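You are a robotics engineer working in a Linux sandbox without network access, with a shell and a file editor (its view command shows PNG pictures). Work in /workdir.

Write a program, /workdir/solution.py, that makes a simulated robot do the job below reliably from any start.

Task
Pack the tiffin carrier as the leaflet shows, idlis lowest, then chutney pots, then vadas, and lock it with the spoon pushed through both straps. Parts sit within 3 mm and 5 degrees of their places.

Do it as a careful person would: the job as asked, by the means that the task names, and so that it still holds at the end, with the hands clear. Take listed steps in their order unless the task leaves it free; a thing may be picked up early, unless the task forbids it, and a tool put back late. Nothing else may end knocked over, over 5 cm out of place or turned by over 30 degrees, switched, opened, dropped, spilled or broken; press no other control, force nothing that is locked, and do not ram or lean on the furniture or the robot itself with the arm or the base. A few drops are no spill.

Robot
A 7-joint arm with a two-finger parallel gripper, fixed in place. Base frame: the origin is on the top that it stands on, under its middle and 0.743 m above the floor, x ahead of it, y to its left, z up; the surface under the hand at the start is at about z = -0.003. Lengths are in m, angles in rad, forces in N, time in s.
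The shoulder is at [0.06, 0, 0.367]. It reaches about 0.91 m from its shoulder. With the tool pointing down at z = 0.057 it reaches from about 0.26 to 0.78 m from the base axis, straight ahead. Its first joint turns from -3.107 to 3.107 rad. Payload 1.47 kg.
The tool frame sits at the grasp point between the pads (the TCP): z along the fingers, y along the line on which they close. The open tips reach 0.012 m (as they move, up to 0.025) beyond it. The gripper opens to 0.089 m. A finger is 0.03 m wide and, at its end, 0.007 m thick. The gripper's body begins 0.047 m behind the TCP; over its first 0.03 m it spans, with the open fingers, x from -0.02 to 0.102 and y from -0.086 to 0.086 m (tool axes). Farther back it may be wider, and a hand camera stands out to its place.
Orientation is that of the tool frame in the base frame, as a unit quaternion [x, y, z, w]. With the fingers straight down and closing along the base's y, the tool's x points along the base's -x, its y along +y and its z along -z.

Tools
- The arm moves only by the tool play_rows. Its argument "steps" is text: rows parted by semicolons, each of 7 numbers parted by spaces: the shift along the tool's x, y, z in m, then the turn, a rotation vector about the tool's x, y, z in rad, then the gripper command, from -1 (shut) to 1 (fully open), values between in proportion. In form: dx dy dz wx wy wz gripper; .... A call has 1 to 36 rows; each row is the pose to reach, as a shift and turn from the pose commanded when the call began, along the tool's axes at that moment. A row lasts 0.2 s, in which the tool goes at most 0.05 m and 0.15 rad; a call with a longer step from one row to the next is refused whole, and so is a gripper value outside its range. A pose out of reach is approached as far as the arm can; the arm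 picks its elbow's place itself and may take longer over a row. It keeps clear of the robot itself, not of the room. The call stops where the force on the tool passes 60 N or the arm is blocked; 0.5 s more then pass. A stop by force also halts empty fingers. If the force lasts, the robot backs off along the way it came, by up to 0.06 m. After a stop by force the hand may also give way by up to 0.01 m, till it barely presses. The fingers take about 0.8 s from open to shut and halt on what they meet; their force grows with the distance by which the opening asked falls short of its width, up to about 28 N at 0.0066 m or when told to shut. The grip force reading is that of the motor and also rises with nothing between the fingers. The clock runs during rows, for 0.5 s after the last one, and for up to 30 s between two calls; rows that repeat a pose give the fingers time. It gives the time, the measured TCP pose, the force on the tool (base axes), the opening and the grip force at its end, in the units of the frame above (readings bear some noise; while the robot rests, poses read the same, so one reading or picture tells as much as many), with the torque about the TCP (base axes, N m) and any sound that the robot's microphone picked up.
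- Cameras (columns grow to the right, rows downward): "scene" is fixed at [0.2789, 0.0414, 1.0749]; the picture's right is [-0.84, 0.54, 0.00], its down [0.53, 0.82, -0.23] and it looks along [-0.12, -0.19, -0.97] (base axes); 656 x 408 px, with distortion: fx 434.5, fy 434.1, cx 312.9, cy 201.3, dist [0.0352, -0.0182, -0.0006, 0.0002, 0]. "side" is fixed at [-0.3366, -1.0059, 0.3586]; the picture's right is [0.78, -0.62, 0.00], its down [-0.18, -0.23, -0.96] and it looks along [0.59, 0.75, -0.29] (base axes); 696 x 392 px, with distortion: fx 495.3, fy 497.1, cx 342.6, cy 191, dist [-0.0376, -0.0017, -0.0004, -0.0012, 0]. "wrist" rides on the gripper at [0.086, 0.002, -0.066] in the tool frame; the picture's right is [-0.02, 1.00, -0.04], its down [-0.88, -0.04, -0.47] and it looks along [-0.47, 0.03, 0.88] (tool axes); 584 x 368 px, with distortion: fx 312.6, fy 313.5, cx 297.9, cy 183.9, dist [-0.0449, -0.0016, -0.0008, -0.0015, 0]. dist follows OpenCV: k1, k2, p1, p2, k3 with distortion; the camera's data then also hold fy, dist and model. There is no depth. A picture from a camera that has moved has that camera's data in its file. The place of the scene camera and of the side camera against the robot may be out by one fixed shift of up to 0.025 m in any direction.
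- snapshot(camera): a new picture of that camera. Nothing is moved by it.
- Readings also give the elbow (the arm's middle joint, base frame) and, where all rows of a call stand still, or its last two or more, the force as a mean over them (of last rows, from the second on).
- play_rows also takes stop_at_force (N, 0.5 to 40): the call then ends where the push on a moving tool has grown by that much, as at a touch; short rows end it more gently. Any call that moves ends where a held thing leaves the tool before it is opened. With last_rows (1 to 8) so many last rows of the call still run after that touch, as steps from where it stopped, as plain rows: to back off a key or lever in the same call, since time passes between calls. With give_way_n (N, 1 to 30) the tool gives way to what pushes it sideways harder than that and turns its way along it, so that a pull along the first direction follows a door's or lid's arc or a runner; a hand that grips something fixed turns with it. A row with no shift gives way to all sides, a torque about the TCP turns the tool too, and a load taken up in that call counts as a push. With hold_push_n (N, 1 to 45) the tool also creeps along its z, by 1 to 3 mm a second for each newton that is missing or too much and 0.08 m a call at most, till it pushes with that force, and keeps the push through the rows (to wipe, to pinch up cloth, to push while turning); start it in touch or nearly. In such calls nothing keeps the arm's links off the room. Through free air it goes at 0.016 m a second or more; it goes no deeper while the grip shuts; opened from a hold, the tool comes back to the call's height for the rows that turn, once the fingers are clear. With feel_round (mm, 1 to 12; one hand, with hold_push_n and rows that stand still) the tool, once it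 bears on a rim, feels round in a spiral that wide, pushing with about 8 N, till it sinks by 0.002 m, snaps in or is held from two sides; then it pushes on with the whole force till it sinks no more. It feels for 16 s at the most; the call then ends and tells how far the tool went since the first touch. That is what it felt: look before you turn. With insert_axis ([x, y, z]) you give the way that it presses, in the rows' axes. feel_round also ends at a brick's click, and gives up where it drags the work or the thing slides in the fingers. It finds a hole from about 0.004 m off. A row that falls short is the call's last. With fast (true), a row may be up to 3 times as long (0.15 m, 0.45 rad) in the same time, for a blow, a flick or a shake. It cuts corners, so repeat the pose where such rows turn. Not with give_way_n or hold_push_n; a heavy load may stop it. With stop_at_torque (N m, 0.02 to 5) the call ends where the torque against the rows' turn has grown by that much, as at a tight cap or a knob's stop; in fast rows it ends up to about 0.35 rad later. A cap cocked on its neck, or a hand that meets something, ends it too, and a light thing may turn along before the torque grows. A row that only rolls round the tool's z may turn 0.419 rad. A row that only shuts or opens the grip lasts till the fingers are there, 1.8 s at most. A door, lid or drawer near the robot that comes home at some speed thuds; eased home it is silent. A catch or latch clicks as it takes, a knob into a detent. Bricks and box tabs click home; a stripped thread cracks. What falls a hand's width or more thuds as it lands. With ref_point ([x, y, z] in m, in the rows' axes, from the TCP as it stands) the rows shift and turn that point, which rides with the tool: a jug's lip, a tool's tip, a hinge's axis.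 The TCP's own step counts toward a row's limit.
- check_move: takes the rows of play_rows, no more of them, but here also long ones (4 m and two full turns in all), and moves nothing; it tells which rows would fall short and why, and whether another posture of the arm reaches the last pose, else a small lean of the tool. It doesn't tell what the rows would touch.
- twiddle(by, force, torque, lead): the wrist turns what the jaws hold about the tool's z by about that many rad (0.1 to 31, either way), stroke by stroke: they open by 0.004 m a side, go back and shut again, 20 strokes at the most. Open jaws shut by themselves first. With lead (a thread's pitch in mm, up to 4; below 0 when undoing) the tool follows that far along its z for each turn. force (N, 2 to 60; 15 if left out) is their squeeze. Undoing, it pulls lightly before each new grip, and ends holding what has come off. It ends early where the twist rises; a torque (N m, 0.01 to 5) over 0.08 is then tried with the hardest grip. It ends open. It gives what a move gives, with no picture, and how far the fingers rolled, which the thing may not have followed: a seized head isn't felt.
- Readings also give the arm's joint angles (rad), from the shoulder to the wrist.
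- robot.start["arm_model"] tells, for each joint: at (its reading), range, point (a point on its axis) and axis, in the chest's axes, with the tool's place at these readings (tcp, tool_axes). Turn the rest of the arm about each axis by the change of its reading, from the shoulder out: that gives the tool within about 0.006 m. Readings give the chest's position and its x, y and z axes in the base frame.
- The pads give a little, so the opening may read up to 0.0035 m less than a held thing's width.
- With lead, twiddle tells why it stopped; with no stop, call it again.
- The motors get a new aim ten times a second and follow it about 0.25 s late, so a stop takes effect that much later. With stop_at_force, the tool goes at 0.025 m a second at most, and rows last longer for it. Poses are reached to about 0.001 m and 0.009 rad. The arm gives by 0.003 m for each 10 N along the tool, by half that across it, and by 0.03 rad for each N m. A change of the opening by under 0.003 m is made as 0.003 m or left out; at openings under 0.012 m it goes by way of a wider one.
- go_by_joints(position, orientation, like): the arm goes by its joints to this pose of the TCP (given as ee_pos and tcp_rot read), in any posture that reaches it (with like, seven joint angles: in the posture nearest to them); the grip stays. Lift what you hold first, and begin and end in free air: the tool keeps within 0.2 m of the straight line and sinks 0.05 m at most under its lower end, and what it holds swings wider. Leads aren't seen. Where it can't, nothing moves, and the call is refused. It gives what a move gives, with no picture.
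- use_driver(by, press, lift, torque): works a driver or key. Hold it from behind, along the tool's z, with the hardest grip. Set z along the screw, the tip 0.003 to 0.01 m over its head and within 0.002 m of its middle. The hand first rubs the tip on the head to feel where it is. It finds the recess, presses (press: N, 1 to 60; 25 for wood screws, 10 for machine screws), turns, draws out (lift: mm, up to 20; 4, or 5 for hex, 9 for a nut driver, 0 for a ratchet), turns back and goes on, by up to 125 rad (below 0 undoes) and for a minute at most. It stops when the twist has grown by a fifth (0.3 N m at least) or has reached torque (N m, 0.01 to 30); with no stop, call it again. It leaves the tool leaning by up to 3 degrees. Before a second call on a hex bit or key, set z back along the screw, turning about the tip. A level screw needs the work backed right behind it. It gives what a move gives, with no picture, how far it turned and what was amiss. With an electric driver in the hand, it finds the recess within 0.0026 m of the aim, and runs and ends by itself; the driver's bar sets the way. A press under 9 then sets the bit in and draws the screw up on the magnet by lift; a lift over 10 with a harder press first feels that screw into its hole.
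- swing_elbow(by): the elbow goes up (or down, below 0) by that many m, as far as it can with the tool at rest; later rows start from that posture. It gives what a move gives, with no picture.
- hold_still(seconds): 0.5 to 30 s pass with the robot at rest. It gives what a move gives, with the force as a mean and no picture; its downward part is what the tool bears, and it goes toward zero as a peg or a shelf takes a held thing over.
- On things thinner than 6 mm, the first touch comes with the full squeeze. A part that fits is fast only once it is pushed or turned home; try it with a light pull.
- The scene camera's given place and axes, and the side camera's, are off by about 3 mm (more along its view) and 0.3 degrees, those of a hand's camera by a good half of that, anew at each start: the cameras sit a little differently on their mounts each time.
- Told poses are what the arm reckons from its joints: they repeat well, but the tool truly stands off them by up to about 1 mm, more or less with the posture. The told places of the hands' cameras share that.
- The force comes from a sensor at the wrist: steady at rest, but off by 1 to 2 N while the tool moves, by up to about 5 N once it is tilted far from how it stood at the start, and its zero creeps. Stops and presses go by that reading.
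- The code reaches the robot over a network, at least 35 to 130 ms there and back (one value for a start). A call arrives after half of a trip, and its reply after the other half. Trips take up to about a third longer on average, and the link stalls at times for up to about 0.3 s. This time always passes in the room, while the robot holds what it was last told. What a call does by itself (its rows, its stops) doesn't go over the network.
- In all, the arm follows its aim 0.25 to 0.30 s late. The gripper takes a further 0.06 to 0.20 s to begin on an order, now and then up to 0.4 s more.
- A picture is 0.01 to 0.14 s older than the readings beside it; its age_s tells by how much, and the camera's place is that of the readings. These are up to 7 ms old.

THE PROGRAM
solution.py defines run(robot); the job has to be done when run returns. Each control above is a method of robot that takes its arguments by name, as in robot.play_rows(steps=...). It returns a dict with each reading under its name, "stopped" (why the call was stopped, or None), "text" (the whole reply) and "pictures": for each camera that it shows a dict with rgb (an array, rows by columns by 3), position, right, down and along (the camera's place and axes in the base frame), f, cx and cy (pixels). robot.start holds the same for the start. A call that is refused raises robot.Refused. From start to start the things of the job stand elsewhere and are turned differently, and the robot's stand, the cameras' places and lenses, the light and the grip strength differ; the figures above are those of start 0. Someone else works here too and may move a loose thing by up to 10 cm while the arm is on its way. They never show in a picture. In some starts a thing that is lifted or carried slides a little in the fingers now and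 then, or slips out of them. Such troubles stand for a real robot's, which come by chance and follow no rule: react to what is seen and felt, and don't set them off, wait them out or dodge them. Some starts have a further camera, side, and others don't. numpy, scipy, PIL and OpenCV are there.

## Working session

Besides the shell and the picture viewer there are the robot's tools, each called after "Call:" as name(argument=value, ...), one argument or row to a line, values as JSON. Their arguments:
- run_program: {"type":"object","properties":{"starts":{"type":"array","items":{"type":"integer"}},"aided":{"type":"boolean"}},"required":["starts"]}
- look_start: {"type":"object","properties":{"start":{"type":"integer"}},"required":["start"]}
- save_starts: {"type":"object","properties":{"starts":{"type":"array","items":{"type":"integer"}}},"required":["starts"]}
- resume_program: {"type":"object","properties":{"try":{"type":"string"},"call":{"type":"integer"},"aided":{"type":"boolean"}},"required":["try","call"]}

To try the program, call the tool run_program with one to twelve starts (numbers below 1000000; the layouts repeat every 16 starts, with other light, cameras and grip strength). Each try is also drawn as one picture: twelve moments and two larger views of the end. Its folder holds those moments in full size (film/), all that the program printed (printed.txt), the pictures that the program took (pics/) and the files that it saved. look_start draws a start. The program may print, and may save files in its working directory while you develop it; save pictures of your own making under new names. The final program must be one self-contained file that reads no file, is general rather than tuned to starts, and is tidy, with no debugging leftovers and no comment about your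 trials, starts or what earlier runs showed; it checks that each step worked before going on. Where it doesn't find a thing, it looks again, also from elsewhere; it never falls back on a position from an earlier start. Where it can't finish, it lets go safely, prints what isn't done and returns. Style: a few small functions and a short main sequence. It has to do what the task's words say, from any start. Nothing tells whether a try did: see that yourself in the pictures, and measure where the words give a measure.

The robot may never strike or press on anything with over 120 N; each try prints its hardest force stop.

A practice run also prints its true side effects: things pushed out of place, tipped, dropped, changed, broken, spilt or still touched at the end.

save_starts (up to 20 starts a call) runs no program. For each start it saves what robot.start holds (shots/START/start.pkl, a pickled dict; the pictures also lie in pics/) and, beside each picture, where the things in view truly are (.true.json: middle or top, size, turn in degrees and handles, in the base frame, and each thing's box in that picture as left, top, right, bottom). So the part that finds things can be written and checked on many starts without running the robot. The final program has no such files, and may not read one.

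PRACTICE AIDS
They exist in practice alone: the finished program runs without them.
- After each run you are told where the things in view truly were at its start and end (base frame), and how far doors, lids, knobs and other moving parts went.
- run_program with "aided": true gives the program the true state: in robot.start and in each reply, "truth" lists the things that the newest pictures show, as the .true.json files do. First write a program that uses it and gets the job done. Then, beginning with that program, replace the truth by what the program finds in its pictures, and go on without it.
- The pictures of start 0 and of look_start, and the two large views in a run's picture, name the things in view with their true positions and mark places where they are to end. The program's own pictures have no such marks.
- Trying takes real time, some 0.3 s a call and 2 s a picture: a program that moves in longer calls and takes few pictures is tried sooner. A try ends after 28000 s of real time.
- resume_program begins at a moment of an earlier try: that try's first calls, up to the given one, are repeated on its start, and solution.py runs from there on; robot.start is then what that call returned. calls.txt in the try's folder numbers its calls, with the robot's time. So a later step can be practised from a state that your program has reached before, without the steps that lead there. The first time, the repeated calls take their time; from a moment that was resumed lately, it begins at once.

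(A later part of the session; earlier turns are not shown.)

```bash
cd /workdir && cat src/task.py
```

```text
Grasp = namedtuple("Grasp", "ahead side height lean width turns")
Plan = namedtuple("Plan", "cost thing grasp pick_turn spare put_turn drop")
LAYERS = (("idli", 33, (45, 135, 225, 315)), ("pot", 31, (30, 150, 270)), ("vada", 31, (30, 150, 270)))
STRAP_TOP, LOCKED, DRAWN = 175, np.array([103, 0, 148]), 160
TIP, STEM = np.array([-189, 0, 13]), np.array([-70, 0, 13])
TOPS = {"tin": 6, "idli": 20, "pot": 30, "vada": 20, "lid": 28, "handle": 49, "spoon": 11, "frame": 4}
NEAR_ENOUGH = {"tin": 1.4, "lid": 1.6, "handle": 3}
SOFT = {"idli": 42, "vada": 47.8}  # greatest widths
BITE = 6.3  # how far the fingertips reach past the widest part of soft food
SPARES = (0.014, 0.007, 0.0035)
ACROSS = np.add.outer((90, 270), (0, -12, 12, -24, 24)).ravel()
SWIVELS = np.array([0, -23, 23])
JIGGLE = np.vstack([np.zeros(3), 1.5 * unit([0, 180, 90, 270]), 2.6 * unit([45, 225, 135, 315, 0, 180, 90, 270])])
SEATS = {  # the height over its seat to which a part is lowered, that under which it counts as in, the push it may meet
    "tin": (2, 3.2, 0.7), "lid": (-1, 1, 20), "handle": (1, 6, 20)}


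def steps():
    """What goes where in the frame, in the leaflet's order."""
    for level, (food, radius, angles) in enumerate(LAYERS):
        yield "tin", (4 + 40 * level) * UP
        for angle in angles:
            yield food, radius * unit(angle) + (10 + 40 * level) * UP
    yield from (("lid", 124 * UP), ("handle", 152 * UP), ("spoon", LOCKED))


def grasps(kind, scale):
    """Ways to hold a thing: the fingertips' place from its foot, the lean, its width, the hand's turns against it."""
    turns = np.arange(0, 360, 5.0 if kind in FOOD else 10.0)
    for lean in (-14, -6, 0, 6, 12, 20, 28) if kind in FOOD else (-15, 0, 12, 22, 33):
        rise, slope, _ = unit(lean) * MM
        if kind == "tin":
            yield from (Grasp(-13 * slope, side * scale, 46 * scale - 0.025, lean, 3 * scale, turns) for side in (60, -60))
        elif kind == "lid":
            yield Grasp(-6 * slope, 0, 13 * scale + 14 * abs(slope), lean, 32 * scale, turns)
        elif kind == "handle":
            yield Grasp(-14 * slope, 0, 42 * scale - 0.014, lean, 14 * scale, (0, 180))
        elif kind == "spoon":
            yield from (Grasp(-6 * slope, 0, 8 * scale + 6 * abs(slope), lean, 34 * scale, (end,)) for end in (0, 180))
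        elif kind == "pot":
            yield from (Grasp(ahead * MM, 0, 14 * scale + 6 * abs(slope), lean, 46 * scale, turns) for ahead in (-6, 0, 6))
        else:
            for ahead in (-10, -5, 0, 5, 10):
                height = 10 * scale - BITE * rise - ahead * slope
                if height > 12.5 * abs(slope) + 0.5 * MM:
                    yield Grasp(ahead * rise - BITE * slope, 0, height, lean, SOFT[kind] * scale, turns)


def grasp_pose(p, grasp, yaw):
    pose = Pose(p + grasp.ahead * unit(yaw) + grasp.side * unit(yaw + 90) + grasp.height * UP, yaw, grasp.lean)
    return shifted(pose, -tip_depth(grasp.width) * tool_axes(pose)[:, 2])


def alike(a, b):
    return np.linalg.norm(a.p - b.p) < 0.03 and abs(wrap(a.yaw - b.yaw)) < 20 and abs(a.lean - b.lean) < 10


class Packer:
    def __init__(self, robot):
        self.arm = Arm(robot)
        self.bench = Bench(self.arm)
        self.held, self.hold, self.origin = None, None, None
        self.tried, self.failed, self.places = None, [], {}
        self.last_thing = None  #DBG

    def cost(self, pose, boxes, points, room):
        """Grows as the fingers or the hand lack room, with the arm's strain, and near poses that failed."""
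        gaps = clearances(pose, boxes, points)
        lack = np.maximum([1 - gaps[:5].min() / room, 1 - gaps[5:].min() / 0.006], 0)
        return 10 * lack @ lack + self.arm.strain(pose) + 8 * sum(alike(pose, other) for other in self.failed)

    def best_turn(self, places, yaw, grasp, spare, points, room):
        """The cost of the turn that suits the hand best at all these places, and that turn."""
        boxes = hand_boxes(grasp.width + spare, grasp.width)
        return min((max(self.cost(grasp_pose(p, grasp, yaw + by), boxes, points, room) for p in places), by)
                   for by in grasp.turns)

    def best_way(self, thing, ways, spare=0):
        """The cost, the turn and the way, among these ways to meet a thing, that suit the hand best."""
        points = self.bench.obstacles(thing.p, thing)
        scored = [(*self.best_turn([thing.p], thing.yaw, grasp, spare, points, 3 * MM), grasp) for grasp in ways]
        return min(scored, key=lambda s: s[0] + abs(s[2].lean - ways[0].lean) / 4)

    def best_pose(self, thing, ways):
        _, by, grasp = self.best_way(thing, ways)
        log('   pose c%.1f' % _, by, np.array(grasp[:5]))  #DBG
        self.tried = grasp_pose(thing.p, grasp, thing.yaw + by)
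        return self.tried

    def plan(self, things, place):
        """Which of these like things to take, and how; food at the edge of reach goes first, while the tin has room."""
        bench, kind, puts = self.bench, things[0].kind, []
        way = np.array([bench.target(kind, place + back * unit(0)) for back in ((0, 80, DRAWN) if kind == "spoon" else (0,))])
        points = np.vstack([bench.obstacles(p, things[0]) for p in way])
        for grasp in grasps(kind, bench.scale):
            for drop in (0, 0.006, 0.01, 0.013, 0.0155, 0.018) if kind in SOFT else (0,):
                cost, put_turn = self.best_turn(way + drop * UP, bench.frame.yaw, grasp, 0.004, points, 2 * MM)
                puts.append((cost + 400 * drop + abs(grasp.lean) / 10 + (150 * grasp.ahead * (kind in SOFT)) ** 2, grasp, put_turn, drop))
                if cost < 2:
                    break
        best, farthest = Plan(np.inf, *[None] * 6), max(things, key=lambda thing: span(thing.p - self.arm.shoulder))
        for thing in [farthest] if kind in FOOD and span(farthest.p - self.arm.shoulder) > 0.72 else things:
            points = bench.obstacles(thing.p, thing)
            for (put_cost, grasp, put_turn, drop), spare in itertools.product(sorted(puts, key=lambda p: p[0]), SPARES):
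                if put_cost + 300 * (0.014 - spare) < best.cost:
                    cost, pick_turn = self.best_turn([thing.p], thing.yaw, grasp, spare, points, 3 * MM)
                    plan = Plan(cost + put_cost + 300 * (0.014 - spare), thing, grasp, pick_turn, spare, put_turn, drop)
                    best = min(best, plan, key=lambda p: p.cost)
        return best

    def spoon_turn(self, turns):
        """Which of these turns of the frame suits the spoon's way best; a half turn is no more than a change of sides."""
        frame, axes, costs = self.bench.frame, self.bench.frame.axes, {}
        for by in turns:
            frame.axes = turn(by) @ axes
            costs[by] = self.plan(self.bench.all("spoon"), LOCKED).cost + 15 * bool(by % 180)
        frame.axes = axes
        log('sides', {by: round(float(cost), 1) for by, cost in costs.items()})  #DBG
        return min(costs, key=costs.get)

    def choose_side(self):
        """Decides from which side the spoon will go in; the frame's x axis then points there."""
        frame = self.bench.frame
        if self.spoon_turn(np.r_[SWIVELS, SWIVELS + 180]) > 90:
            frame.axes = turn(frame.yaw + 180)
        self.bench.carrier.put(frame.p, frame.axes)
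        self.bench.packed.append(frame)

    def make_room(self):
        """Turns the carrier a little by its handle, where the spoon has no room before the strap."""
        arm, carrier, start = self.arm, self.bench.carrier, self.arm.pose
        by = self.spoon_turn(SWIVELS)
        with contextlib.suppress(OutOfReach):
            for spin in (by / 2, by + np.sign(by), by) if by else ():
                arm.move(Pose(carrier.p + turn(spin) @ (start.p - carrier.p), start.yaw + spin, start.lean))
        carrier.put(carrier.p, turn(arm.pose.yaw - start.yaw) @ carrier.axes)

    def squeeze_gently(self, width):
        """Shuts the fingers just far enough to hold soft food; small changes go by way of a wider opening."""
        arm, opening = self.arm, width - 0.3 * MM
        while opening > width - 5 * MM:
            arm.grip(opening)
            felt = arm.squeeze()
            log('   squeeze %.1f %.2f' % ((opening - width) / MM, felt))  #DBG
            if felt > 0.4:
                return
            arm.grip(opening + 4 * MM)
            opening -= (0.25 if felt > 0.16 else 0.5) * MM
        raise Lost("nothing is between the fingers")

    def approach(self, thing, plan):
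        """Brings the open fingers round the thing, and looks at it on the way."""
        arm, bench, views = self.arm, self.bench, []
        self.tried = pose = grasp_pose(thing.p, plan.grasp, thing.yaw + plan.pick_turn)
        arm.grip(plan.grasp.width + plan.spare)
        arm.travel(shifted(pose, 0.1 * UP), pose)
        for height, step, least in ((0.03, 0.005, 0.95), (0, 0.003, 0.75)):
            views.append(bench.look())
            if not bench.track(thing, views, square(0.012), least * (0.7 if thing.kind == "spoon" else 1)):
                raise Lost(f"the {thing.kind} is not where it was")
            pose = grasp_pose(thing.p, plan.grasp, thing.yaw + plan.pick_turn)
            arm.move(at_height(pose, arm.p[2]))
            if arm.move(shifted(pose, height * UP), step, stop_at_force=3) and arm.p[2] > pose.p[2] + 2 * MM:
                raise Trouble(f"something is in the way of the {thing.kind}")

    def pick(self, thing, plan):
        arm, bench = self.arm, self.bench
        self.approach(thing, plan)
        if thing.kind in SOFT:
            self.squeeze_gently(plan.grasp.width)
        else:
            arm.grip(0.0)
        if not arm.holding() or abs(arm.gap - plan.grasp.width) > 0.006:
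            raise Lost(f"the {thing.kind} is not between the fingers")
        across = arm.axes[:, 1]
        thing.p = thing.p + ((arm.p - thing.p) @ across - plan.grasp.side) * across
        if thing.kind in ("tin", "spoon"):
            bench.track(thing, [bench.look()], square(0.005), 0.4)
        self.note_hold(thing)
        self.lift(thing)

    def lift(self, thing):
        """Lifts a thing; where it reaches under the plate of the robot's stand, draws it out first."""
        arm, points = self.arm, self.bench.place(thing, SHAPES[thing.kind].body)
        way, by = unit(heading(off_plate(thing.p))), np.zeros(3)
        while span(off_plate(points + by)).min() < (0.012 if thing.kind == "spoon" else MM):
            by = by + 0.003 * way
        self.origin, arm.keep_off = shifted(arm.pose, by), 0.38 if thing.kind == "spoon" else 0.28
        if by.any():
            arm.move(shifted(arm.pose, 0.012 * UP), 0.004)
            arm.move(shifted(arm.pose, by), 0.006)
        arm.move(shifted(self.origin, 0.06 * UP), 0.01)

    def note_hold(self, thing):
        self.held, self.hold = thing, ((thing.p - self.arm.p) @ self.arm.axes, self.arm.axes.T @ thing.axes)
        self.arm.carrying = True

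    def carried(self):
        """The held thing, where the hand now has it."""
        self.held.put(self.arm.p + self.arm.axes @ self.hold[0], self.arm.axes @ self.hold[1])
        return self.held

    def check_hold(self, view):
        """Makes sure that the thing is still held, and measures it anew if it has plainly slid."""
        bench, thing = self.bench, self.carried()
        if not self.arm.holding():
            raise Lost(f"the {thing.kind} slipped out of the fingers")
        score, height = bench.match(thing, [view])[0], thing.p[2]
        swing = () if thing.kind in FOOD else (range(-12, 13, 3), (self.arm.p + 0.015 * self.arm.axes[:, 2], self.arm.axes[:, 1]))
        found = bench.track(thing, [view], square(0.002, MM, np.arange(-14, 2) * MM), 0.5, *swing)
        if found and (score < 0.6 * thing.score or thing.p[2] < height - 2.5 * MM):
            log('SLID')  #DBG
            self.note_hold(thing)
        self.carried()

    def aim(self, place, spin=0):
        """The pose of the hand that brings the held thing level to its place."""
        thing, pose = self.carried(), self.arm.pose
        spin = spin if thing.kind in ROUND else wrap(self.bench.frame.yaw - thing.yaw, 180)
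        pose = Pose(self.bench.target(thing.kind, place), pose.yaw + spin,
                    pose.lean - np.degrees(thing.axes[:, 2] @ unit(pose.yaw)))
        return shifted(pose, -tool_axes(pose) @ self.hold[0])

    def look_down(self, thing):
        """A picture from straight above a thing, with its length across the picture; from higher up with a full hand."""
        height, leans = (0.34, (0, 10)) if self.held else (0.26, (18, 8, 26))
        self.arm.travel(self.best_pose(thing, [Grasp(0.055, 0, height + self.bench.table - thing.p[2], lean, OPEN, ACROSS)
                                               for lean in leans]))
        view = self.bench.look()
        if self.held:
            self.carried()
        return view

    def overlook(self):
        """Looks down on the carrier, and follows it."""
        for _ in range(3):
            view = self.look_down(self.bench.frame)
            if self.bench.track_carrier([view]):
                return view
            self.bench.find_carrier()
        raise Trouble("the carrier is not to be seen")

    def bring(self, place, plan, height):
        """Carries the held thing to a height over its place, and looks at both."""
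        arm, bench, kind = self.arm, self.bench, self.held.kind
        for seen in (False, True):
            self.tried = grasp_pose(bench.target(kind, place), plan.grasp, bench.frame.yaw + plan.put_turn)
            back = DRAWN * bench.scale * bench.frame.axes[:, 0] * (kind == "spoon")
            arm.travel(*[shifted(self.tried, by) for by in (height * UP, height * UP + back, back, 0)])
            view = bench.look()
            self.check_hold(view)
            if bench.carrier_shows(view) or seen:
                return
            self.overlook()

    def lower(self, place, spin=0):
        """Lowers the held part toward its seat till it bears; returns how far above the seat it ends."""
        arm, low = self.arm, SEATS[self.held.kind][0]
        goal = self.aim(place + low * UP, spin)
        arm.move(at_height(arm.pose, max(arm.p[2] + 0.005, goal.p[2] + 0.009)))
        arm.move(at_height(goal, arm.p[2]))
        if arm.p[2] < goal.p[2] + 0.03 or not arm.move(shifted(goal, 0.01 * UP), 0.004, stop_at_force=3):
            arm.move(goal, 0.0012, stop_at_force=3 if low > 0 else 5)
        return (arm.p[2] - goal.p[2]) / MM + low

    def seat(self, place):
        """Sets the held part on the one below; where it catches, tries a little to each side."""
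        arm, bench, kind, stops = self.arm, self.bench, self.held.kind, []
        places = place + JIGGLE + sum(bench.local(bench.frame, tin.p) * FLAT for tin in bench.top_tin() if kind in ROUND) * 0.7
        free, (_, high, push) = arm.rest()[2], SEATS[kind]
        for spot in places:
            stops.append(self.lower(spot, 5 * (kind == "lid" and 0 < len(stops) < 5)))
            log('seat %.1f' % stops[-1], np.round(arm.rest() - free * UP, 1))  #DBG
            if stops[-1] < high and arm.rest()[2] - free < push:
                return
        if min(stops) > 9 or self.lower(places[np.argmin(stops)]) > 9:
            raise Trouble(f"the {kind} does not seat")

    def put(self, place, plan):
        arm = self.arm
        over = (STRAP_TOP - place[2]) * self.bench.scale
        self.bring(place, plan, over + 0.03)
        goal = self.aim(place)
        arm.move(shifted(goal, (over + 0.012) * UP), 0.005)
        if self.held.kind in FOOD:
            goal = shifted(goal, (plan.drop + 0.5 * MM) * UP)
            if arm.ease(shifted(goal, 0.02 * UP), 2.5, 0.005) > 0.003:
                raise Trouble(f"the {self.held.kind} does not go in")
            arm.move(goal, 0.0015, stop_at_force=1.5)
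            self.bench.look(); log('LOW %.1f' % ((arm.p - goal.p)[2] / MM), true_of(self.carried()))  #DBG
        else:
            self.seat(place)
        if self.held.kind == "handle":
            self.make_room()
        self.let_go()

    def amend_hold(self, bowl, tip):
        """Notes that the two ends of the held spoon are off by so much, in its own axes."""
        spoon, bend = self.carried(), Rotation.from_rotvec(np.cross(unit(0), tip - bowl) / TIP[0])
        spoon.put(self.bench.place(spoon, bowl), spoon.axes @ bend.as_matrix())
        self.note_hold(spoon)

    def level_spoon(self, place):
        """Feels the near strap's top with the spoon's tip, to learn how far the tip droops."""
        arm, bench = self.arm, self.bench
        for height, step in ((75, 0.02), (28, 0.005)):
            arm.move(self.aim(place + [146, 0, height]), step, stop_at_force=2)
        if not arm.touch(0.45, 0.026):
            raise Trouble("the spoon's tip misses the strap")
        droop = bench.local(bench.frame, bench.place(self.carried(), TIP))[2] - STRAP_TOP - 1.5
        log('DROOP %.1f' % droop)  #DBG
        self.amend_hold(np.zeros(3), -droop * UP)
        for back in (146, DRAWN):
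            arm.move(self.aim(place + [back, 0, 24]), 0.005)

    def push_through(self, place):
        """Pushes the spoon in by stages, and gives way where its stem bears on the near strap; tells whether it is in."""
        arm = self.arm
        arm.move(self.aim(place + [DRAWN, 0, 0]), 0.005, stop_at_force=3)
        free = arm.rest()
        for back in (110, 80, 55, 40, 32, 26, 0):
            left = arm.ease(self.aim(place + [back, 0, 0]), 1.6)
            push = (arm.rest() - free) @ self.bench.frame.axes * [0, 1, 1]
            log('PUSH', back, '%.1f' % (left / MM), np.round(push, 2))  #DBG
            self.amend_hold(-1.5 * np.sign(push) * (abs(push) > 0.35), np.zeros(3))
            if left > 0.006:
                return False
        return True

    def thread(self, place, plan):
        """Pushes the spoon through both straps; where it catches, draws back and tries higher, lower and aside."""
        for y, z in ((0, 0), (0, 0), (0, 2), (0, -1.5), (3, 0), (-3, 0)):
            self.bring(place, plan, 0.075)
            self.level_spoon(place)
            if self.push_through(place + [0, y, z]):
                return self.let_go()
            for height in (z, 75):
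                self.arm.move(self.aim(place + [DRAWN, y, height]), 0.005)
            self.overlook()
        raise Trouble("the spoon does not go through the straps")

    def let_go(self):
        arm, narrow = self.arm, not self.held or self.carried().kind in FOOD
        self.held, arm.carrying, arm.keep_off = None, False, 0.28
        arm.grip(min(arm.gap + (0.0045 if narrow else 0.012), OPEN))
        arm.rest()
        if narrow and self.last_thing: self.bench.look(); log('FELL', true_of(self.last_thing))  #DBG
        self.rise()

    def rise(self):
        arm = self.arm
        arm.move(shifted(arm.pose, 0.03 * UP), 0.01)
        arm.climb(max(CLEAR_Z, arm.p[2] + 0.03))
        arm.grip(OPEN)

    def inspect(self, things):
        """Looks into the carrier; returns how far each of the things is from its place."""
        bench, views, kind = self.bench, [self.overlook()], things[0].kind
        shifts = square(0.012, MM, np.arange(-4, 5, 2) * MM if kind == "spoon" else (0,))
        if kind == "spoon":
            views.append(self.look_down(things[0]))
        for thing in things:
            thing.put(thing.p * FLAT + bench.target(thing.kind, self.places[thing]) * UP, turn(thing.yaw))
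            if not bench.track(thing, views, shifts, 0.5 if kind == "spoon" else 0.7) and thing not in bench.packed:
                raise Lost(f"the {thing.kind} is not where it was put")
            if thing.kind == "idli":
                bench.fit_crease(thing, views[0])
            result(bench, thing, self.places[thing], thing.p - bench.target(thing.kind, self.places[thing]))  #DBG
        return [thing.p - bench.target(thing.kind, self.places[thing]) for thing in things]

    def touch_top(self, thing):
        """Sets the fingertips lightly on a thing; returns how far above its seen top that is, and the free force."""
        arm, scale = self.arm, self.bench.scale
        gap, turns = 18 * scale * (thing.kind == "idli"), np.arange(0, 360, 10.0)
        pose = self.best_pose(thing, [Grasp(ahead * MM, 0, TOPS[thing.kind] * scale + abs(lean) / 4700, lean, gap, turns)
                                      for lean in (0, -6, 6, -12, 12, 20) for ahead in (0, -5, 5)])
        arm.grip(gap)
        arm.travel(at_height(pose, CLEAR_Z), pose)
        if arm.ease(shifted(pose, 0.012 * UP), 2, 0.005) < 0.003:
            free = arm.rest()[2]
            if arm.move(shifted(pose, 0.004 * UP), 0.001, stop_at_force=1.5) or arm.touch(0.8, 0.01):
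                return arm.p[2] - pose.p[2], free
        raise Trouble(f"the fingers miss the {thing.kind}")

    def nudge(self, thing, by):
        """Slides a thing along by its top."""
        log('NUDGE', thing.kind, np.round(by / MM, 1))  #DBG
        try:
            self.arm.drag(by, self.touch_top(thing)[1])
            thing.p = thing.p + by / 2
        except Trouble as trouble:
            log('NUDGEFAIL', trouble)  #DBG
            self.failed.append(self.tried)
        self.rise()

    def gauge(self):
        """Touches the frame's floor, so that the arm's heights agree with those seen."""
        for _ in range(3):
            was, high = self.bench.frame.p, np.inf
            with contextlib.suppress(Trouble):
                high, _ = self.touch_top(self.bench.frame)
            self.rise()
            self.overlook()
            log('GAUGE %.1f' % (high / MM), true_of(self.bench.frame))  #DBG
            if abs(high) < 0.005 and span(self.bench.frame.p - was) < 0.02:
                self.arm.offset = -high * UP
                return

    def correct(self, thing):
        """Checks the thing's place, and slides it and the food beside it to where they belong."""
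        layer = [other for other in self.bench.packed if other.kind == thing.kind and other.kind in FOOD] + [thing]
        for left in range(2 + 2 * len(layer), -1, -1):
            off, worst = max(zip(self.inspect(layer), layer), key=lambda pair: span(pair[0]))
            if span(off) < NEAR_ENOUGH.get(thing.kind, 1.7) * MM or not left:
                break
            self.nudge(worst, -off * FLAT)
        if span(off) > 3 * MM:
            print(f"Not done: the {worst.kind} sits {span(off) / MM:.0f} mm from its place")

    def set_down(self):
        """Brings back what is still held, and clears the hand."""
        arm = self.arm
        with contextlib.suppress(Lost):
            if self.held and arm.holding():
                arm.travel(shifted(self.origin, 0.05 * UP), self.origin)
                arm.move(self.origin, 0.002, stop_at_force=2)
        self.let_go()

    def saving(self, plan, place, by):
        """How much easier the plan's thing is to take once it is shifted."""
        thing, was = plan.thing, plan.thing.p
        thing.p = was + by
        cost, thing.p = self.plan([thing], place).cost, was
        log('SAVING %.1f %.1f' % (plan.cost, cost))  #DBG
        return plan.cost - cost

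    def slide_out(self, plan, place):
        """Slides food out of the tray's corner, if the fingers lack room there; tells whether it did."""
        by = 0.01 * unit(heading(self.bench.tray_middle() - plan.thing.p))
        if plan.cost < 8 or self.saving(plan, place, by) < 8:
            return False
        self.nudge(plan.thing, by)
        self.bench.track(plan.thing, [self.look_down(plan.thing)], square(0.012), 0.8)
        return True

    def lay_out(self, plan, place):
        """Takes the spoon by its stem to the middle of the tray, if its bowl is much handier there; tells whether it did."""
        bench, spoon, was = self.bench, plan.thing, plan.thing.p
        ways = [Grasp(STEM[0] * bench.scale * unit(end)[0], 0, (4 + abs(lean) / 5) * MM, lean, 9 * bench.scale, (end,))
                for lean in (0, -15, 12, 22, 33) for end in (0, 180)]
        cost, end, grasp = self.best_way(spoon, ways, SPARES[0])
        by = (bench.tray_middle() - bench.place(spoon, STEM)) * FLAT - 3 * MM * UP
        if self.saving(plan, place, by) < cost + 28:
            return False
        self.pick(spoon, Plan(cost, spoon, grasp, end, SPARES[0], end, 0))
        self.origin = grasp_pose(was + by, grasp, self.origin.yaw)
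        self.set_down()
        bench.find_again(spoon, was, was + by)
        return True

    def pack(self, kind, place):
        """Brings one thing of this kind to its place; after trouble, finds it again and goes on from there."""
        bench, off = self.bench, np.inf
        self.failed, choice = [], [thing for thing in bench.all(kind) if thing not in bench.packed]
        for _ in range(8):
            plan = self.plan(choice, place)
            thing, self.places[plan.thing] = plan.thing, place
            self.last_thing = thing; save_state(self)  #DBG
            log('PLAN', thing, 'c%.1f' % plan.cost, np.array(plan.grasp[:5]), np.array(plan[3:]))  #DBG
            try:
                if off > 0.008:
                    if kind in FOOD and self.slide_out(plan, place) or kind == "spoon" and self.lay_out(plan, place):
                        continue
                    self.pick(thing, plan)
                    (self.thread if kind == "spoon" else self.put)(place, plan)
                self.correct(thing)
                return bench.packed.append(thing)
            except Trouble as trouble:
                print(f"Starting over with the {kind}: {trouble}")
                log('TROUBLE', trouble)  #DBG
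                self.failed += [] if isinstance(trouble, Lost) else [self.tried]
                here = self.arm.p
                self.set_down()
                bench.find_again(thing, here, bench.target(kind, place))
            off = np.linalg.norm(thing.p - bench.target(kind, place))
            if span(thing.p - bench.frame.p) < 0.07:
                choice = [thing]
        raise Trouble(f"the {kind} does not get into place")


def run(robot):
    packer, todo = Packer(robot), list(steps())
    todo = todo[:LIMIT]  #DBG
    try:
        packer.bench.survey()
        report(packer.bench)  #DBG
        packer.choose_side()
        packer.gauge()
        while todo:
            packer.pack(*todo[0])
            todo.pop(0)
        packer.rise()
    except (Trouble, robot.Refused) as trouble:
        log('GAVEUP', traceback.format_exc())  #DBG
        print(f"Stopped, as {trouble}. Not packed: " + ", ".join(kind for kind, _ in todo))
        with contextlib.suppress(Trouble, robot.Refused):
            packer.set_down()
```

```bash
cd /workdir && cat src/motion.py src/bench.py; cat /tmp/s0.txt /tmp/s1.txt | cut -c1-300 | head -60
```

```text
import contextlib
import itertools
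from collections import namedtuple

import cv2
import numpy as np
from scipy.spatial.transform import Rotation

MM = 0.001
UP = np.array([0.0, 0.0, 1.0])
FLAT = np.array([1.0, 1.0, 0.0])
OPEN = 0.089
HAND = 0.247
CLEAR_Z = 0.25
TRAVEL_Z = 0.33

Pose = namedtuple("Pose", "p yaw lean")


class Trouble(Exception):
    """A step did not work."""


class Lost(Trouble):
    """A thing is not where it was."""


class OutOfReach(Trouble):
    """The arm does not get to a pose."""


def unit(degrees):
    a = np.radians(degrees)
    return np.stack([np.cos(a), np.sin(a), np.zeros_like(a)], -1)


def heading(v):
    return np.degrees(np.arctan2(v[..., 1], v[..., 0]))


def wrap(degrees, period=360.0):
    return (degrees + period / 2) % period - period / 2


def span(v):
    """Horizontal length."""
    return np.hypot(v[..., 0], v[..., 1])


def turn(yaw):
    return np.array([unit(yaw), unit(yaw + 90), UP]).T


def tool_axes(pose):
    """The hand's camera looks toward yaw; lean tips the top of the hand the same way."""
    u, c, s = unit(pose.yaw), np.cos(np.radians(pose.lean)), np.sin(np.radians(pose.lean))
    return np.array([s * UP - c * u, unit(pose.yaw + 90), -c * UP - s * u]).T


def shifted(pose, by):
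    return pose._replace(p=pose.p + by)


def at_height(pose, z):
    return pose._replace(p=pose.p * FLAT + z * UP)


def between(a, b, step):
    """Poses along the straight way from a to b."""
    way, spin, tip = b.p - a.p, wrap(b.yaw - a.yaw), b.lean - a.lean
    n = int(max(np.linalg.norm(way) / step, np.hypot(spin, tip) / 7)) + 1
    return [Pose(a.p + k * way, a.yaw + k * spin, a.lean + k * tip) for k in np.arange(1, n + 1) / n]


def tip_depth(gap):
    """How far the fingertips stand beyond the TCP."""
    return np.sqrt(0.055 ** 2 - (gap / 2 - 0.009) ** 2) - 0.030


def hand_boxes(gap, shut):
    """Lower and upper corners of boxes (tool axes, y mirrored) that hold the hand between two openings."""
    g, i, t = gap / 2 / MM, shut / 2 / MM, tip_depth(shut) / MM
    boxes = np.array([
        [-12.5, i, t - 42, 12.5, g + 7.5, t], [-15.7, i, t - 42, 15.7, g + 7.5, t - 2],  # fingers
        [-8, i, t - 42, 8, g + 14, t - 9], [-15, 0, -70, 15, g + 14, t - 39],
        [-8, 0, -70, 8, g + 20, t - 42], [-8, 0, -70, 8, g + 28, t - 49],  # links
        [-8, 0, -85, 8, g + 36, t - 56], [-8, 0, -70, 8, g + 47, t - 63],
        [-23, 0, -150, 23, 51, -47], [-29, 0, -150, 29, 38, -55], [-38, 0, -150, 38, 20, -90],  # body
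        [-61, 0, -120, 0, 16, -83], [0, 0, -128, 85, 9, -85], [70, 0, -106, 115, 20, -58],  # box, stalk, camera
        [-42, 0, -330, 42, 28, -150], [-28, 0, -330, 28, 57, -152]])  # wrist
    return boxes[:, :3] * MM, boxes[:, 3:] * MM


def clearances(pose, boxes, points):
    """Least distance from the points to each box of the hand."""
    q = (points - pose.p) @ tool_axes(pose)
    q[:, 1] = abs(q[:, 1])
    q = q[(abs(q[:, 0] - 0.02) < 0.1) & (q[:, 1] < 0.1)].T
    out = [np.maximum(low[:, None] - v, v - high[:, None]) for low, high, v in zip(boxes[0].T, boxes[1].T, q)]
    return np.maximum(np.maximum(out[0], out[1]), out[2]).min(1, initial=0.02)


class Arm:
    def __init__(self, robot):
        self.robot, self.last = robot, robot.start
        self.model = {key: np.array(value) for key, value in robot.start["arm_model"].items()}
        self.chest = np.array(robot.start["chest position"])
        self.shoulder = self.chest + self.model["point"][0]
        self.opening, self.keep_off, self.carrying, self.offset = OPEN, 0.28, False, np.zeros(3)

    @property
    def p(self):
        return self.last["ee_pos"] + self.offset

    @property
    def axes(self):
        return Rotation.from_quat(self.last["tcp_rot"]).as_matrix()

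    @property
    def pose(self):
        axes = self.axes
        return Pose(self.p, heading(axes[:, 1]) - 90, np.degrees(np.arctan2(axes[2, 0], -axes[2, 2])))

    @property
    def gap(self):
        return self.last["finger_gap"]

    def squeeze(self):
        """The mean of a few readings of the grip force."""
        forces = []
        for _ in range(4):
            self.rest()
            forces.append(self.last["finger_force"])
        return np.mean(forces)

    def holding(self):
        return self.gap > 1.5 * MM and (self.last["finger_force"] > 0.7 or any(self.squeeze() > 0.2 for _ in range(3)))

    def bearing(self, p):
        return heading(p - self.shoulder)

    def stretch(self, pose):
        """Distance from the shoulder to the wrist; the arm is straight at 0.648."""
        z = tool_axes(pose)[:, 2]
        v = pose.p - HAND * z - self.shoulder
        return np.hypot(v @ z, np.linalg.norm(v - (v @ z) * z) - 0.076)

    def twist(self, pose):
        """Angle of the last joint with the elbow up, in degrees."""
        return wrap(180 + self.bearing(pose.p - HAND * tool_axes(pose)[:, 2]) - pose.yaw)

    def strain(self, pose):
        """How awkward a pose is for the arm: 0 if easy, 10 or more if hardly within reach."""
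        radius = span(pose.p - HAND * tool_axes(pose)[:, 2] - self.shoulder)
        free_twist = 80 if span(pose.p - self.shoulder) < 0.23 else 150
        stretch, twist = max(self.stretch(pose), self.stretch(shifted(pose, 0.1 * UP))), abs(self.twist(pose))
        excess = [(0.27 - radius) * 12, (0.24 - radius) * 150, (0.225 - radius) * 400, (stretch - 0.625) * 1000,
                  (twist - free_twist) / 30, (twist - 150) / 3, twist / 900]
        return np.maximum(excess, 0).sum()

    def forward(self, joints):
        """The tool's place and axes, and each joint's point and axis."""
        m, rot, shift, points, axes = self.model, np.eye(3), self.chest, [], []
        turns = Rotation.from_rotvec(m["axis"] * (joints - m["at"])[:, None]).as_matrix()
        for point, axis, step in zip(m["point"], m["axis"], turns):
            points.append(rot @ point + shift)
            axes.append(rot @ axis)
            shift, rot = shift + rot @ (point - step @ point), rot @ step
        return rot @ m["tcp"] + shift, rot @ m["tool_axes"].T, np.array(points), np.array(axes)

    def solve(self, pose, elbow, joints):
        """Joint angles near the given ones for a pose, with the elbow so far to the side."""
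        goal = tool_axes(pose)
        side = unit(self.bearing(pose.p - HAND * goal[:, 2]) + 90)
        for _ in range(25):
            p, rot, points, axes = self.forward(joints)
            error = np.r_[pose.p - p, Rotation.from_matrix(goal @ rot.T).as_rotvec(),
                          elbow - (points[3] - self.shoulder) @ side if elbow else -joints[2]]
            if abs(error).max() < MM:
                break
            last = np.cross(axes, points[3] - points) @ side * (np.arange(7) < 3) if elbow else np.eye(7)[2]
            jac = np.c_[np.cross(axes, p - points), axes, last].T
            joints = joints + np.clip(jac.T @ np.linalg.solve(jac @ jac.T + 1e-4 * np.eye(7), error), -0.3, 0.3)
        return joints

    def postures(self, gate, way):
        """Joint angles at the gate, those first that leave the joints most room along the way from there."""
        seed = np.array([np.radians(self.bearing(gate.p)), 0, 0, 2, 0, 1.1, np.radians(self.twist(gate))])
        found = []
        for elbow in (0, 0.16, -0.16):
            track = [self.solve(gate, elbow, self.solve(gate, 0, seed))]
            for a, b in zip([gate] + way, way):
                for pose in between(a, b, 0.06):
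                    track.append(self.solve(pose, elbow, track[-1]))
            low, high = self.model["range"].T
            room = min(np.min(track - low), np.min(high - track), 0.3)
            found.append((abs(elbow) / 10 + 0.3 * (track[0][2] > 0.1) - room, track[0]))
        return [joints for _, joints in sorted(found, key=lambda f: f[0])]

    def rows(self, poses):
        shifts = (np.array([pose.p for pose in poses]) - self.p) @ self.axes
        turns = Rotation.from_matrix([self.axes.T @ tool_axes(pose) for pose in poses]).as_rotvec()
        rows = np.c_[shifts, turns * (abs(turns).max() > 0.006), np.full(len(poses), self.opening / OPEN * 2 - 1)]
        return ";".join(" ".join(f"{v:.5f}" for v in row) for row in rows)

    def note(self, reply):
        """Keeps a move's readings; tells whether it ended early at a touch ("touch") or for no cause ("again")."""
        self.last = reply
        why = reply["stopped"] or ""
        if "left the tool" in why:
            self.rest()
            if self.carrying and not self.holding():
                raise Lost("it slipped out of the fingers")
            return "again"
        if "as much as was asked" in why:
            return "touch"
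        if why:
            raise Trouble(why)
        if any(key.startswith("out of reach") for key in reply):
            raise OutOfReach("a pose is out of reach")

    def move(self, goal, step=0.025, **options):
        """Goes in a straight line; tells whether a touch ended it."""
        for _ in range(20):
            poses = between(self.pose, goal, step)
            ended = self.note(self.robot.play_rows(steps=self.rows(poses[:36]), **options))
            if ended == "touch" or not ended and len(poses) <= 36:
                return bool(ended)
        raise Trouble("the arm does not get there")

    def ease(self, goal, force, step=0.002):
        """Goes slowly, and on after a passing touch; returns how far from the goal it was held up."""
        left = [np.inf]
        while self.move(goal, step, stop_at_force=force):
            left.append(np.linalg.norm(goal.p - self.p))
            if left[-1] < MM or left[-2] - left[-1] < 0.004:
                return left[-1]
        return 0.0

    def touch(self, force, depth):
        """Sinks in small steps till the hand bears on something; tells whether it does."""
        free = self.rest()[2]
        for _ in range(round(depth / 0.0007)):
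            self.move(shifted(self.pose, -0.0007 * UP))
            log('   feel %.1f %.2f' % (self.p[2] / MM, self.last["force"][2] - free))  #DBG
            if self.rest()[2] - free > force:
                return True
        return False

    def drag(self, by, free):
        """Goes level by so much, while the hand bears down with about 2 N more than its free reading."""
        way, left = by * FLAT / span(by), span(by)
        for _ in range(30):
            push, start = self.rest()[2] - free, self.p
            self.move(shifted(self.pose, ((push > 0.5) * way + np.clip((push - 2) / 4, -0.6, 0.7) * UP) * MM))
            left -= (push > 0.5) * (self.p - start) @ way
            if left < 0.4 * MM:
                return

    def climb(self, z):
        """Goes straight up; where the arm is folded too tightly for that, the hand leans away from the shoulder."""
        for _ in range(6):
            with contextlib.suppress(OutOfReach):
                return self.move(at_height(self.pose, z))
            (p, yaw, lean), out = self.pose, unit(self.bearing(self.p))
            self.move(Pose(p + 2 * MM * (out - UP), yaw, lean + 4 * out @ unit(yaw)))
        raise OutOfReach("the hand does not get up")

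    def gate(self, pose):
        """A pose high over the table from which the given one is reached."""
        out = unit(self.bearing(pose.p))
        pose = shifted(at_height(pose, max(pose.p[2], TRAVEL_Z)), max(self.keep_off - span(pose.p - self.shoulder), 0) * out)
        while self.stretch(pose) > 0.61:
            pose = shifted(pose, -0.01 * out)
        return pose

    def travel(self, goal, *then):
        """Goes high over the table to the goal, in a posture that also reaches the poses after it."""
        if self.p[2] < CLEAR_Z and span(self.p - self.shoulder) < 0.28:
            self.climb(CLEAR_Z)
        if np.linalg.norm(self.gate(self.pose).p - self.p) > 0.01:
            self.move(self.gate(self.pose))
        gate, way = self.gate(goal), [goal]
        if goal.p[2] < CLEAR_Z and span(goal.p - self.shoulder) < 0.28:
            way.insert(0, at_height(goal, CLEAR_Z))
        ahead = way + list(then)
        if not any(self.swing(gate, joints) and self.reaches(ahead) for joints in self.postures(gate, ahead)):
            self.circle(gate)
            if not self.reaches(ahead):
                raise OutOfReach("the way is out of reach")
        for pose in way:
            if np.linalg.norm(pose.p - self.p) > 0.003:
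                self.move(pose)

    def circle(self, goal):
        """Goes round the shoulder by rows, without winding the last joint past its stop."""
        here = self.pose
        bearings, radii = self.bearing(np.array([here.p, goal.p])), span(np.array([here.p, goal.p]) - self.shoulder)
        sweep = wrap(bearings[1] - bearings[0])
        spin = sweep + self.twist(here) - self.twist(goal)
        spin += wrap(goal.yaw - here.yaw - spin)
        for k in np.arange(1, 7) / 6:
            p = self.shoulder + (radii[0] + k * (radii[1] - radii[0])) * unit(bearings[0] + k * sweep)
            pose = Pose(p, here.yaw + k * spin, here.lean + k * (goal.lean - here.lean))
            self.move(at_height(pose, goal.p[2]))

    def reaches(self, way):
        poses = [q for a, b in zip([self.pose] + way, way) for q in between(a, b, 0.025)]
        return "would fall short" not in self.robot.check_move(steps=self.rows(poses[:36]))

    def swing(self, pose, joints):
        """Goes by the joints; tells whether there was a way."""
        try:
            for _ in range(5):
                if not self.note(self.robot.go_by_joints(
                        position=pose.p.tolist(), like=joints.tolist(),
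                        orientation=Rotation.from_matrix(tool_axes(pose)).as_quat().tolist())):
                    return True
        except self.robot.Refused:
            pass
        return False

    def grip(self, opening):
        self.opening = opening
        self.last = self.robot.play_rows(steps=f"0 0 0 0 0 0 {opening / OPEN * 2 - 1:.5f}")

    def rest(self, seconds=0.5):
        """Stands still; returns the mean force."""
        self.last = self.robot.hold_still(seconds=seconds)
        return np.array(self.last.get("mean force", self.last["force"]))


COUNTS = {"pot": 3, "vada": 3, "tin": 3, "frame": 1, "lid": 1, "handle": 1, "spoon": 1, "idli": 4}
TRAY_FLOOR = 4 * MM
PLATE = np.vstack([box(-147, 147, 180, z, 40, 50)[:, :3] + [0, 39, 0] for z in (50, 65, 85, 100)]) * MM
STAND = np.vstack([PLATE] + [ring(80, z, 24, x=60)[:, :3] * MM for z in range(100, 450, 25)])


def off_plate(points):
    return points - np.clip(points, PLATE.min(0), PLATE.max(0))


class Bench(Eyes):
    """Where everything on the table is."""

    def __init__(self, arm):
        super().__init__(arm)
        self.table, self.trays, self.carrier = 0.0, [], Thing("frame", UP)
        self.packed = self.carrier.parts

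    @property
    def frame(self):
        return self.all("frame")[0]

    def middle(self, *kinds):
        return np.mean([thing.p for thing in self.all(*kinds)], 0) * FLAT + self.table * UP

    def tray_middle(self):
        return sum(rim.axes[:, 0] * (rim.axes[:, 0] @ rim.p) for rim in self.trays[0]) / 2

    def missing(self):
        return [kind for kind, count in COUNTS.items() if len(self.all(kind)) < count]

    def add(self, kinds, views, centre, radius):
        """Adds what is missing of these kinds and shows in the views."""
        for kind in kinds:
            if kind in self.missing():
                self.things += self.find(kind, views, centre + 2 * MM * UP, radius, COUNTS[kind] - len(self.all(kind)))

    def calibrate(self, views):
        for _ in range(2):
            self.fit(self.all(*COUNTS), views, (5, 5, 0, 2), calibrate=True)
        if self.all("pot", "tin"):
            self.table = np.median([thing.p[2] for thing in self.all("pot", "tin")]) - TRAY_FLOOR

    def survey(self):
        """Looks from above where the scene camera points, then above the trays, then round about."""
        camera = self.arm.robot.start["pictures"]["scene"]
        aim = camera["position"] - np.multiply(camera["along"], camera["position"][2] / camera["along"][2])
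        self.arm.grip(OPEN)
        views = self.look_round(aim)
        self.find_mount(views)
        spots = []
        for kinds in (("pot", "vada"), ("tin", "frame")):
            self.add(kinds, views, aim + self.table * UP, 0.55)
            spots.append(self.middle(kinds[0]) if self.all(kinds[0]) else 2 * aim - np.mean([aim] + spots, 0))
            views += self.look_round(spots[-1])
            self.calibrate(views)
        nearer = -0.12 * unit(self.arm.bearing(aim))
        for spot in spots + [aim]:
            self.take_stock(views, aim + self.table * UP)
            if not self.missing():
                return
            views += self.look_round(spot + nearer)
        raise Trouble("not found: " + ", ".join(self.missing()))

    def take_stock(self, views, centre):
        self.things = []
        self.add(("pot", "vada", "tin", "frame"), views, centre, 0.55)
        self.calibrate(views)
        if self.all("frame") and self.all("pot") and self.all("tin"):
            food, tins = self.middle("pot", "vada"), self.middle("tin")
            self.things += self.search("leaflet", views, self.middle("frame"), 0.3, 0.01, np.arange(0, 360, 3.0))
            self.add(("spoon",), views, food, 0.28)
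            self.add(COUNTS, views, centre, 0.55)
            self.calibrate(views)
            self.trays = [self.find_tray(views, p) for p in (food, tins)]
            for thing in self.things:
                self.settle(thing)

    def obstacles(self, near, skip):
        """Points on all that the hand could touch near a place."""
        others = [thing for thing in self.things if thing is not skip or thing.kind == "frame"]
        points = [STAND] + [self.place(thing, SHAPES[thing.kind].body) for thing in others]
        for rims in self.trays:
            along = np.vstack([self.place(rim, line((x, -250, 13), (x, 250, 13), 100)[:, :3]) for rim in rims for x in (0, -6)])
            points.append(along[np.all([self.local(rim, along)[:, 0] < 1 for rim in rims], 0)])
        points = np.vstack(points)
        return points[span(points - near) < 0.07 + 3 * np.maximum(points[:, 2] - near[2], 0) + 0.06 * (skip.kind == "tin")]

    def ground(self, p):
        """Height of the tray's floor or of the table under a point."""
        on_tray = any(all(self.local(rim, p)[0] < 0 for rim in rims) for rims in self.trays)
        return self.table + TRAY_FLOOR * on_tray

    def settle(self, thing):
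        """Takes the known height of the ground for a thing that stands on it."""
        if abs(thing.p[2] - self.ground(thing.p)) < 3 * MM:
            thing.p = thing.p * FLAT + self.ground(thing.p) * UP

    def track(self, thing, views, shifts, least, spins=(0,), hinge=None):
        """Follows a thing that should be about where it was, or turned round a hinge; tells whether it is."""
        p, axes, scores = thing.p, thing.axes, []
        was = self.match(thing, views[-1:])[0]  #DBG
        pivot, axis = hinge or (p, UP)
        turns = Rotation.from_rotvec(np.outer(spins, axis), degrees=True).as_matrix()
        for by, change in zip(spins, turns):
            thing.put(pivot + change @ (p - pivot), change @ axes)
            scores.append(self.match(thing, views, shifts) - 0.08 * ramp(span(shifts), 0, 0.007) - min(abs(by), 4) / 100)
        spin, shift = divmod(np.argmax(scores), len(shifts))
        thing.put(pivot + turns[spin] @ (p - pivot) + shifts[shift], turns[spin] @ axes)
        self.fit([thing], views, (3, 3 * shifts[:, 2].any(), 3 * bool(hinge), 0 if thing.kind in ROUND else 2))
        thing.score = self.match(thing, views[-1:])[0]
        found = thing.score > least * TELLS[thing.kind][3]
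        log('track' if found else 'LOST', thing, 'by', np.round((thing.p - p) / MM, 1), true_of(thing), 'was%.2f' % was, '+%d' % len(thing.parts))  #DBG
        if not found:
            thing.put(p, axes)
        return found

    def carrier_shows(self, view):
        """Whether the frame, with all that is in it, plainly stands where it stood."""
        log('shows %.2f' % self.match(self.carrier, [view], square(MM, MM / 2)).max(), true_of(self.frame))  #DBG
        return self.match(self.carrier, [view], square(MM, MM / 2)).max() > 0.19

    def track_carrier(self, views, spin=20):
        """Follows the frame with all that is in it, then the frame and the top tin each by itself."""
        self.carrier.p, self.carrier.axes = self.frame.p, self.frame.axes
        if not self.track(self.carrier, views, square(0.012), 0.6, spins=range(-spin, spin + 1, 2)):
            return False
        self.track(self.frame, views, square(0.002, MM / 2), 0.65, spins=np.arange(-2, 2.1, 0.5))
        for tin in self.top_tin():
            self.track(tin, views, square(0.003), 1.0)
        return True

    def top_tin(self):
        return [thing for thing in self.packed if thing.kind == "tin"][-1:]

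    def find_carrier(self):
        """Looks round for the frame with all that is in it."""
        views, carrier, shifts = self.look_round(self.frame.p), self.carrier, square(0.12, 0.003)
        carrier.put(carrier.p + shifts[self.match(carrier, views, shifts).argmax()], carrier.axes)
        self.track_carrier(views, 88)
        log('find_carrier', carrier, true_of(carrier))  #DBG

    def target(self, kind, place):
        """Where a thing's foot is to end; food goes half of the way with its tin."""
        play = sum((tin.p - self.frame.p) * FLAT for tin in self.top_tin() if kind in FOOD)
        return self.place(self.frame, place) + play / 2

    def find_again(self, thing, hand, goal):
        """Looks round above where a thing was, where the hand was and where it belongs, till it is found."""
        self.things.remove(thing)
        for spot in (thing.p, hand, goal):
            views = self.look_round(spot)
            found = self.find(thing.kind, views, spot * FLAT + (self.table + 2 * MM) * UP, 0.22)
            found += self.find(thing.kind, views, goal, 0.045)
            log('find_again', found)  #DBG
            if found:
                best = max(found, key=lambda t: t.score)
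                thing.put(best.p, best.axes)
                self.settle(thing)
                self.things.append(thing)
                return
        raise Lost(f"the {thing.kind} is not to be found")
```

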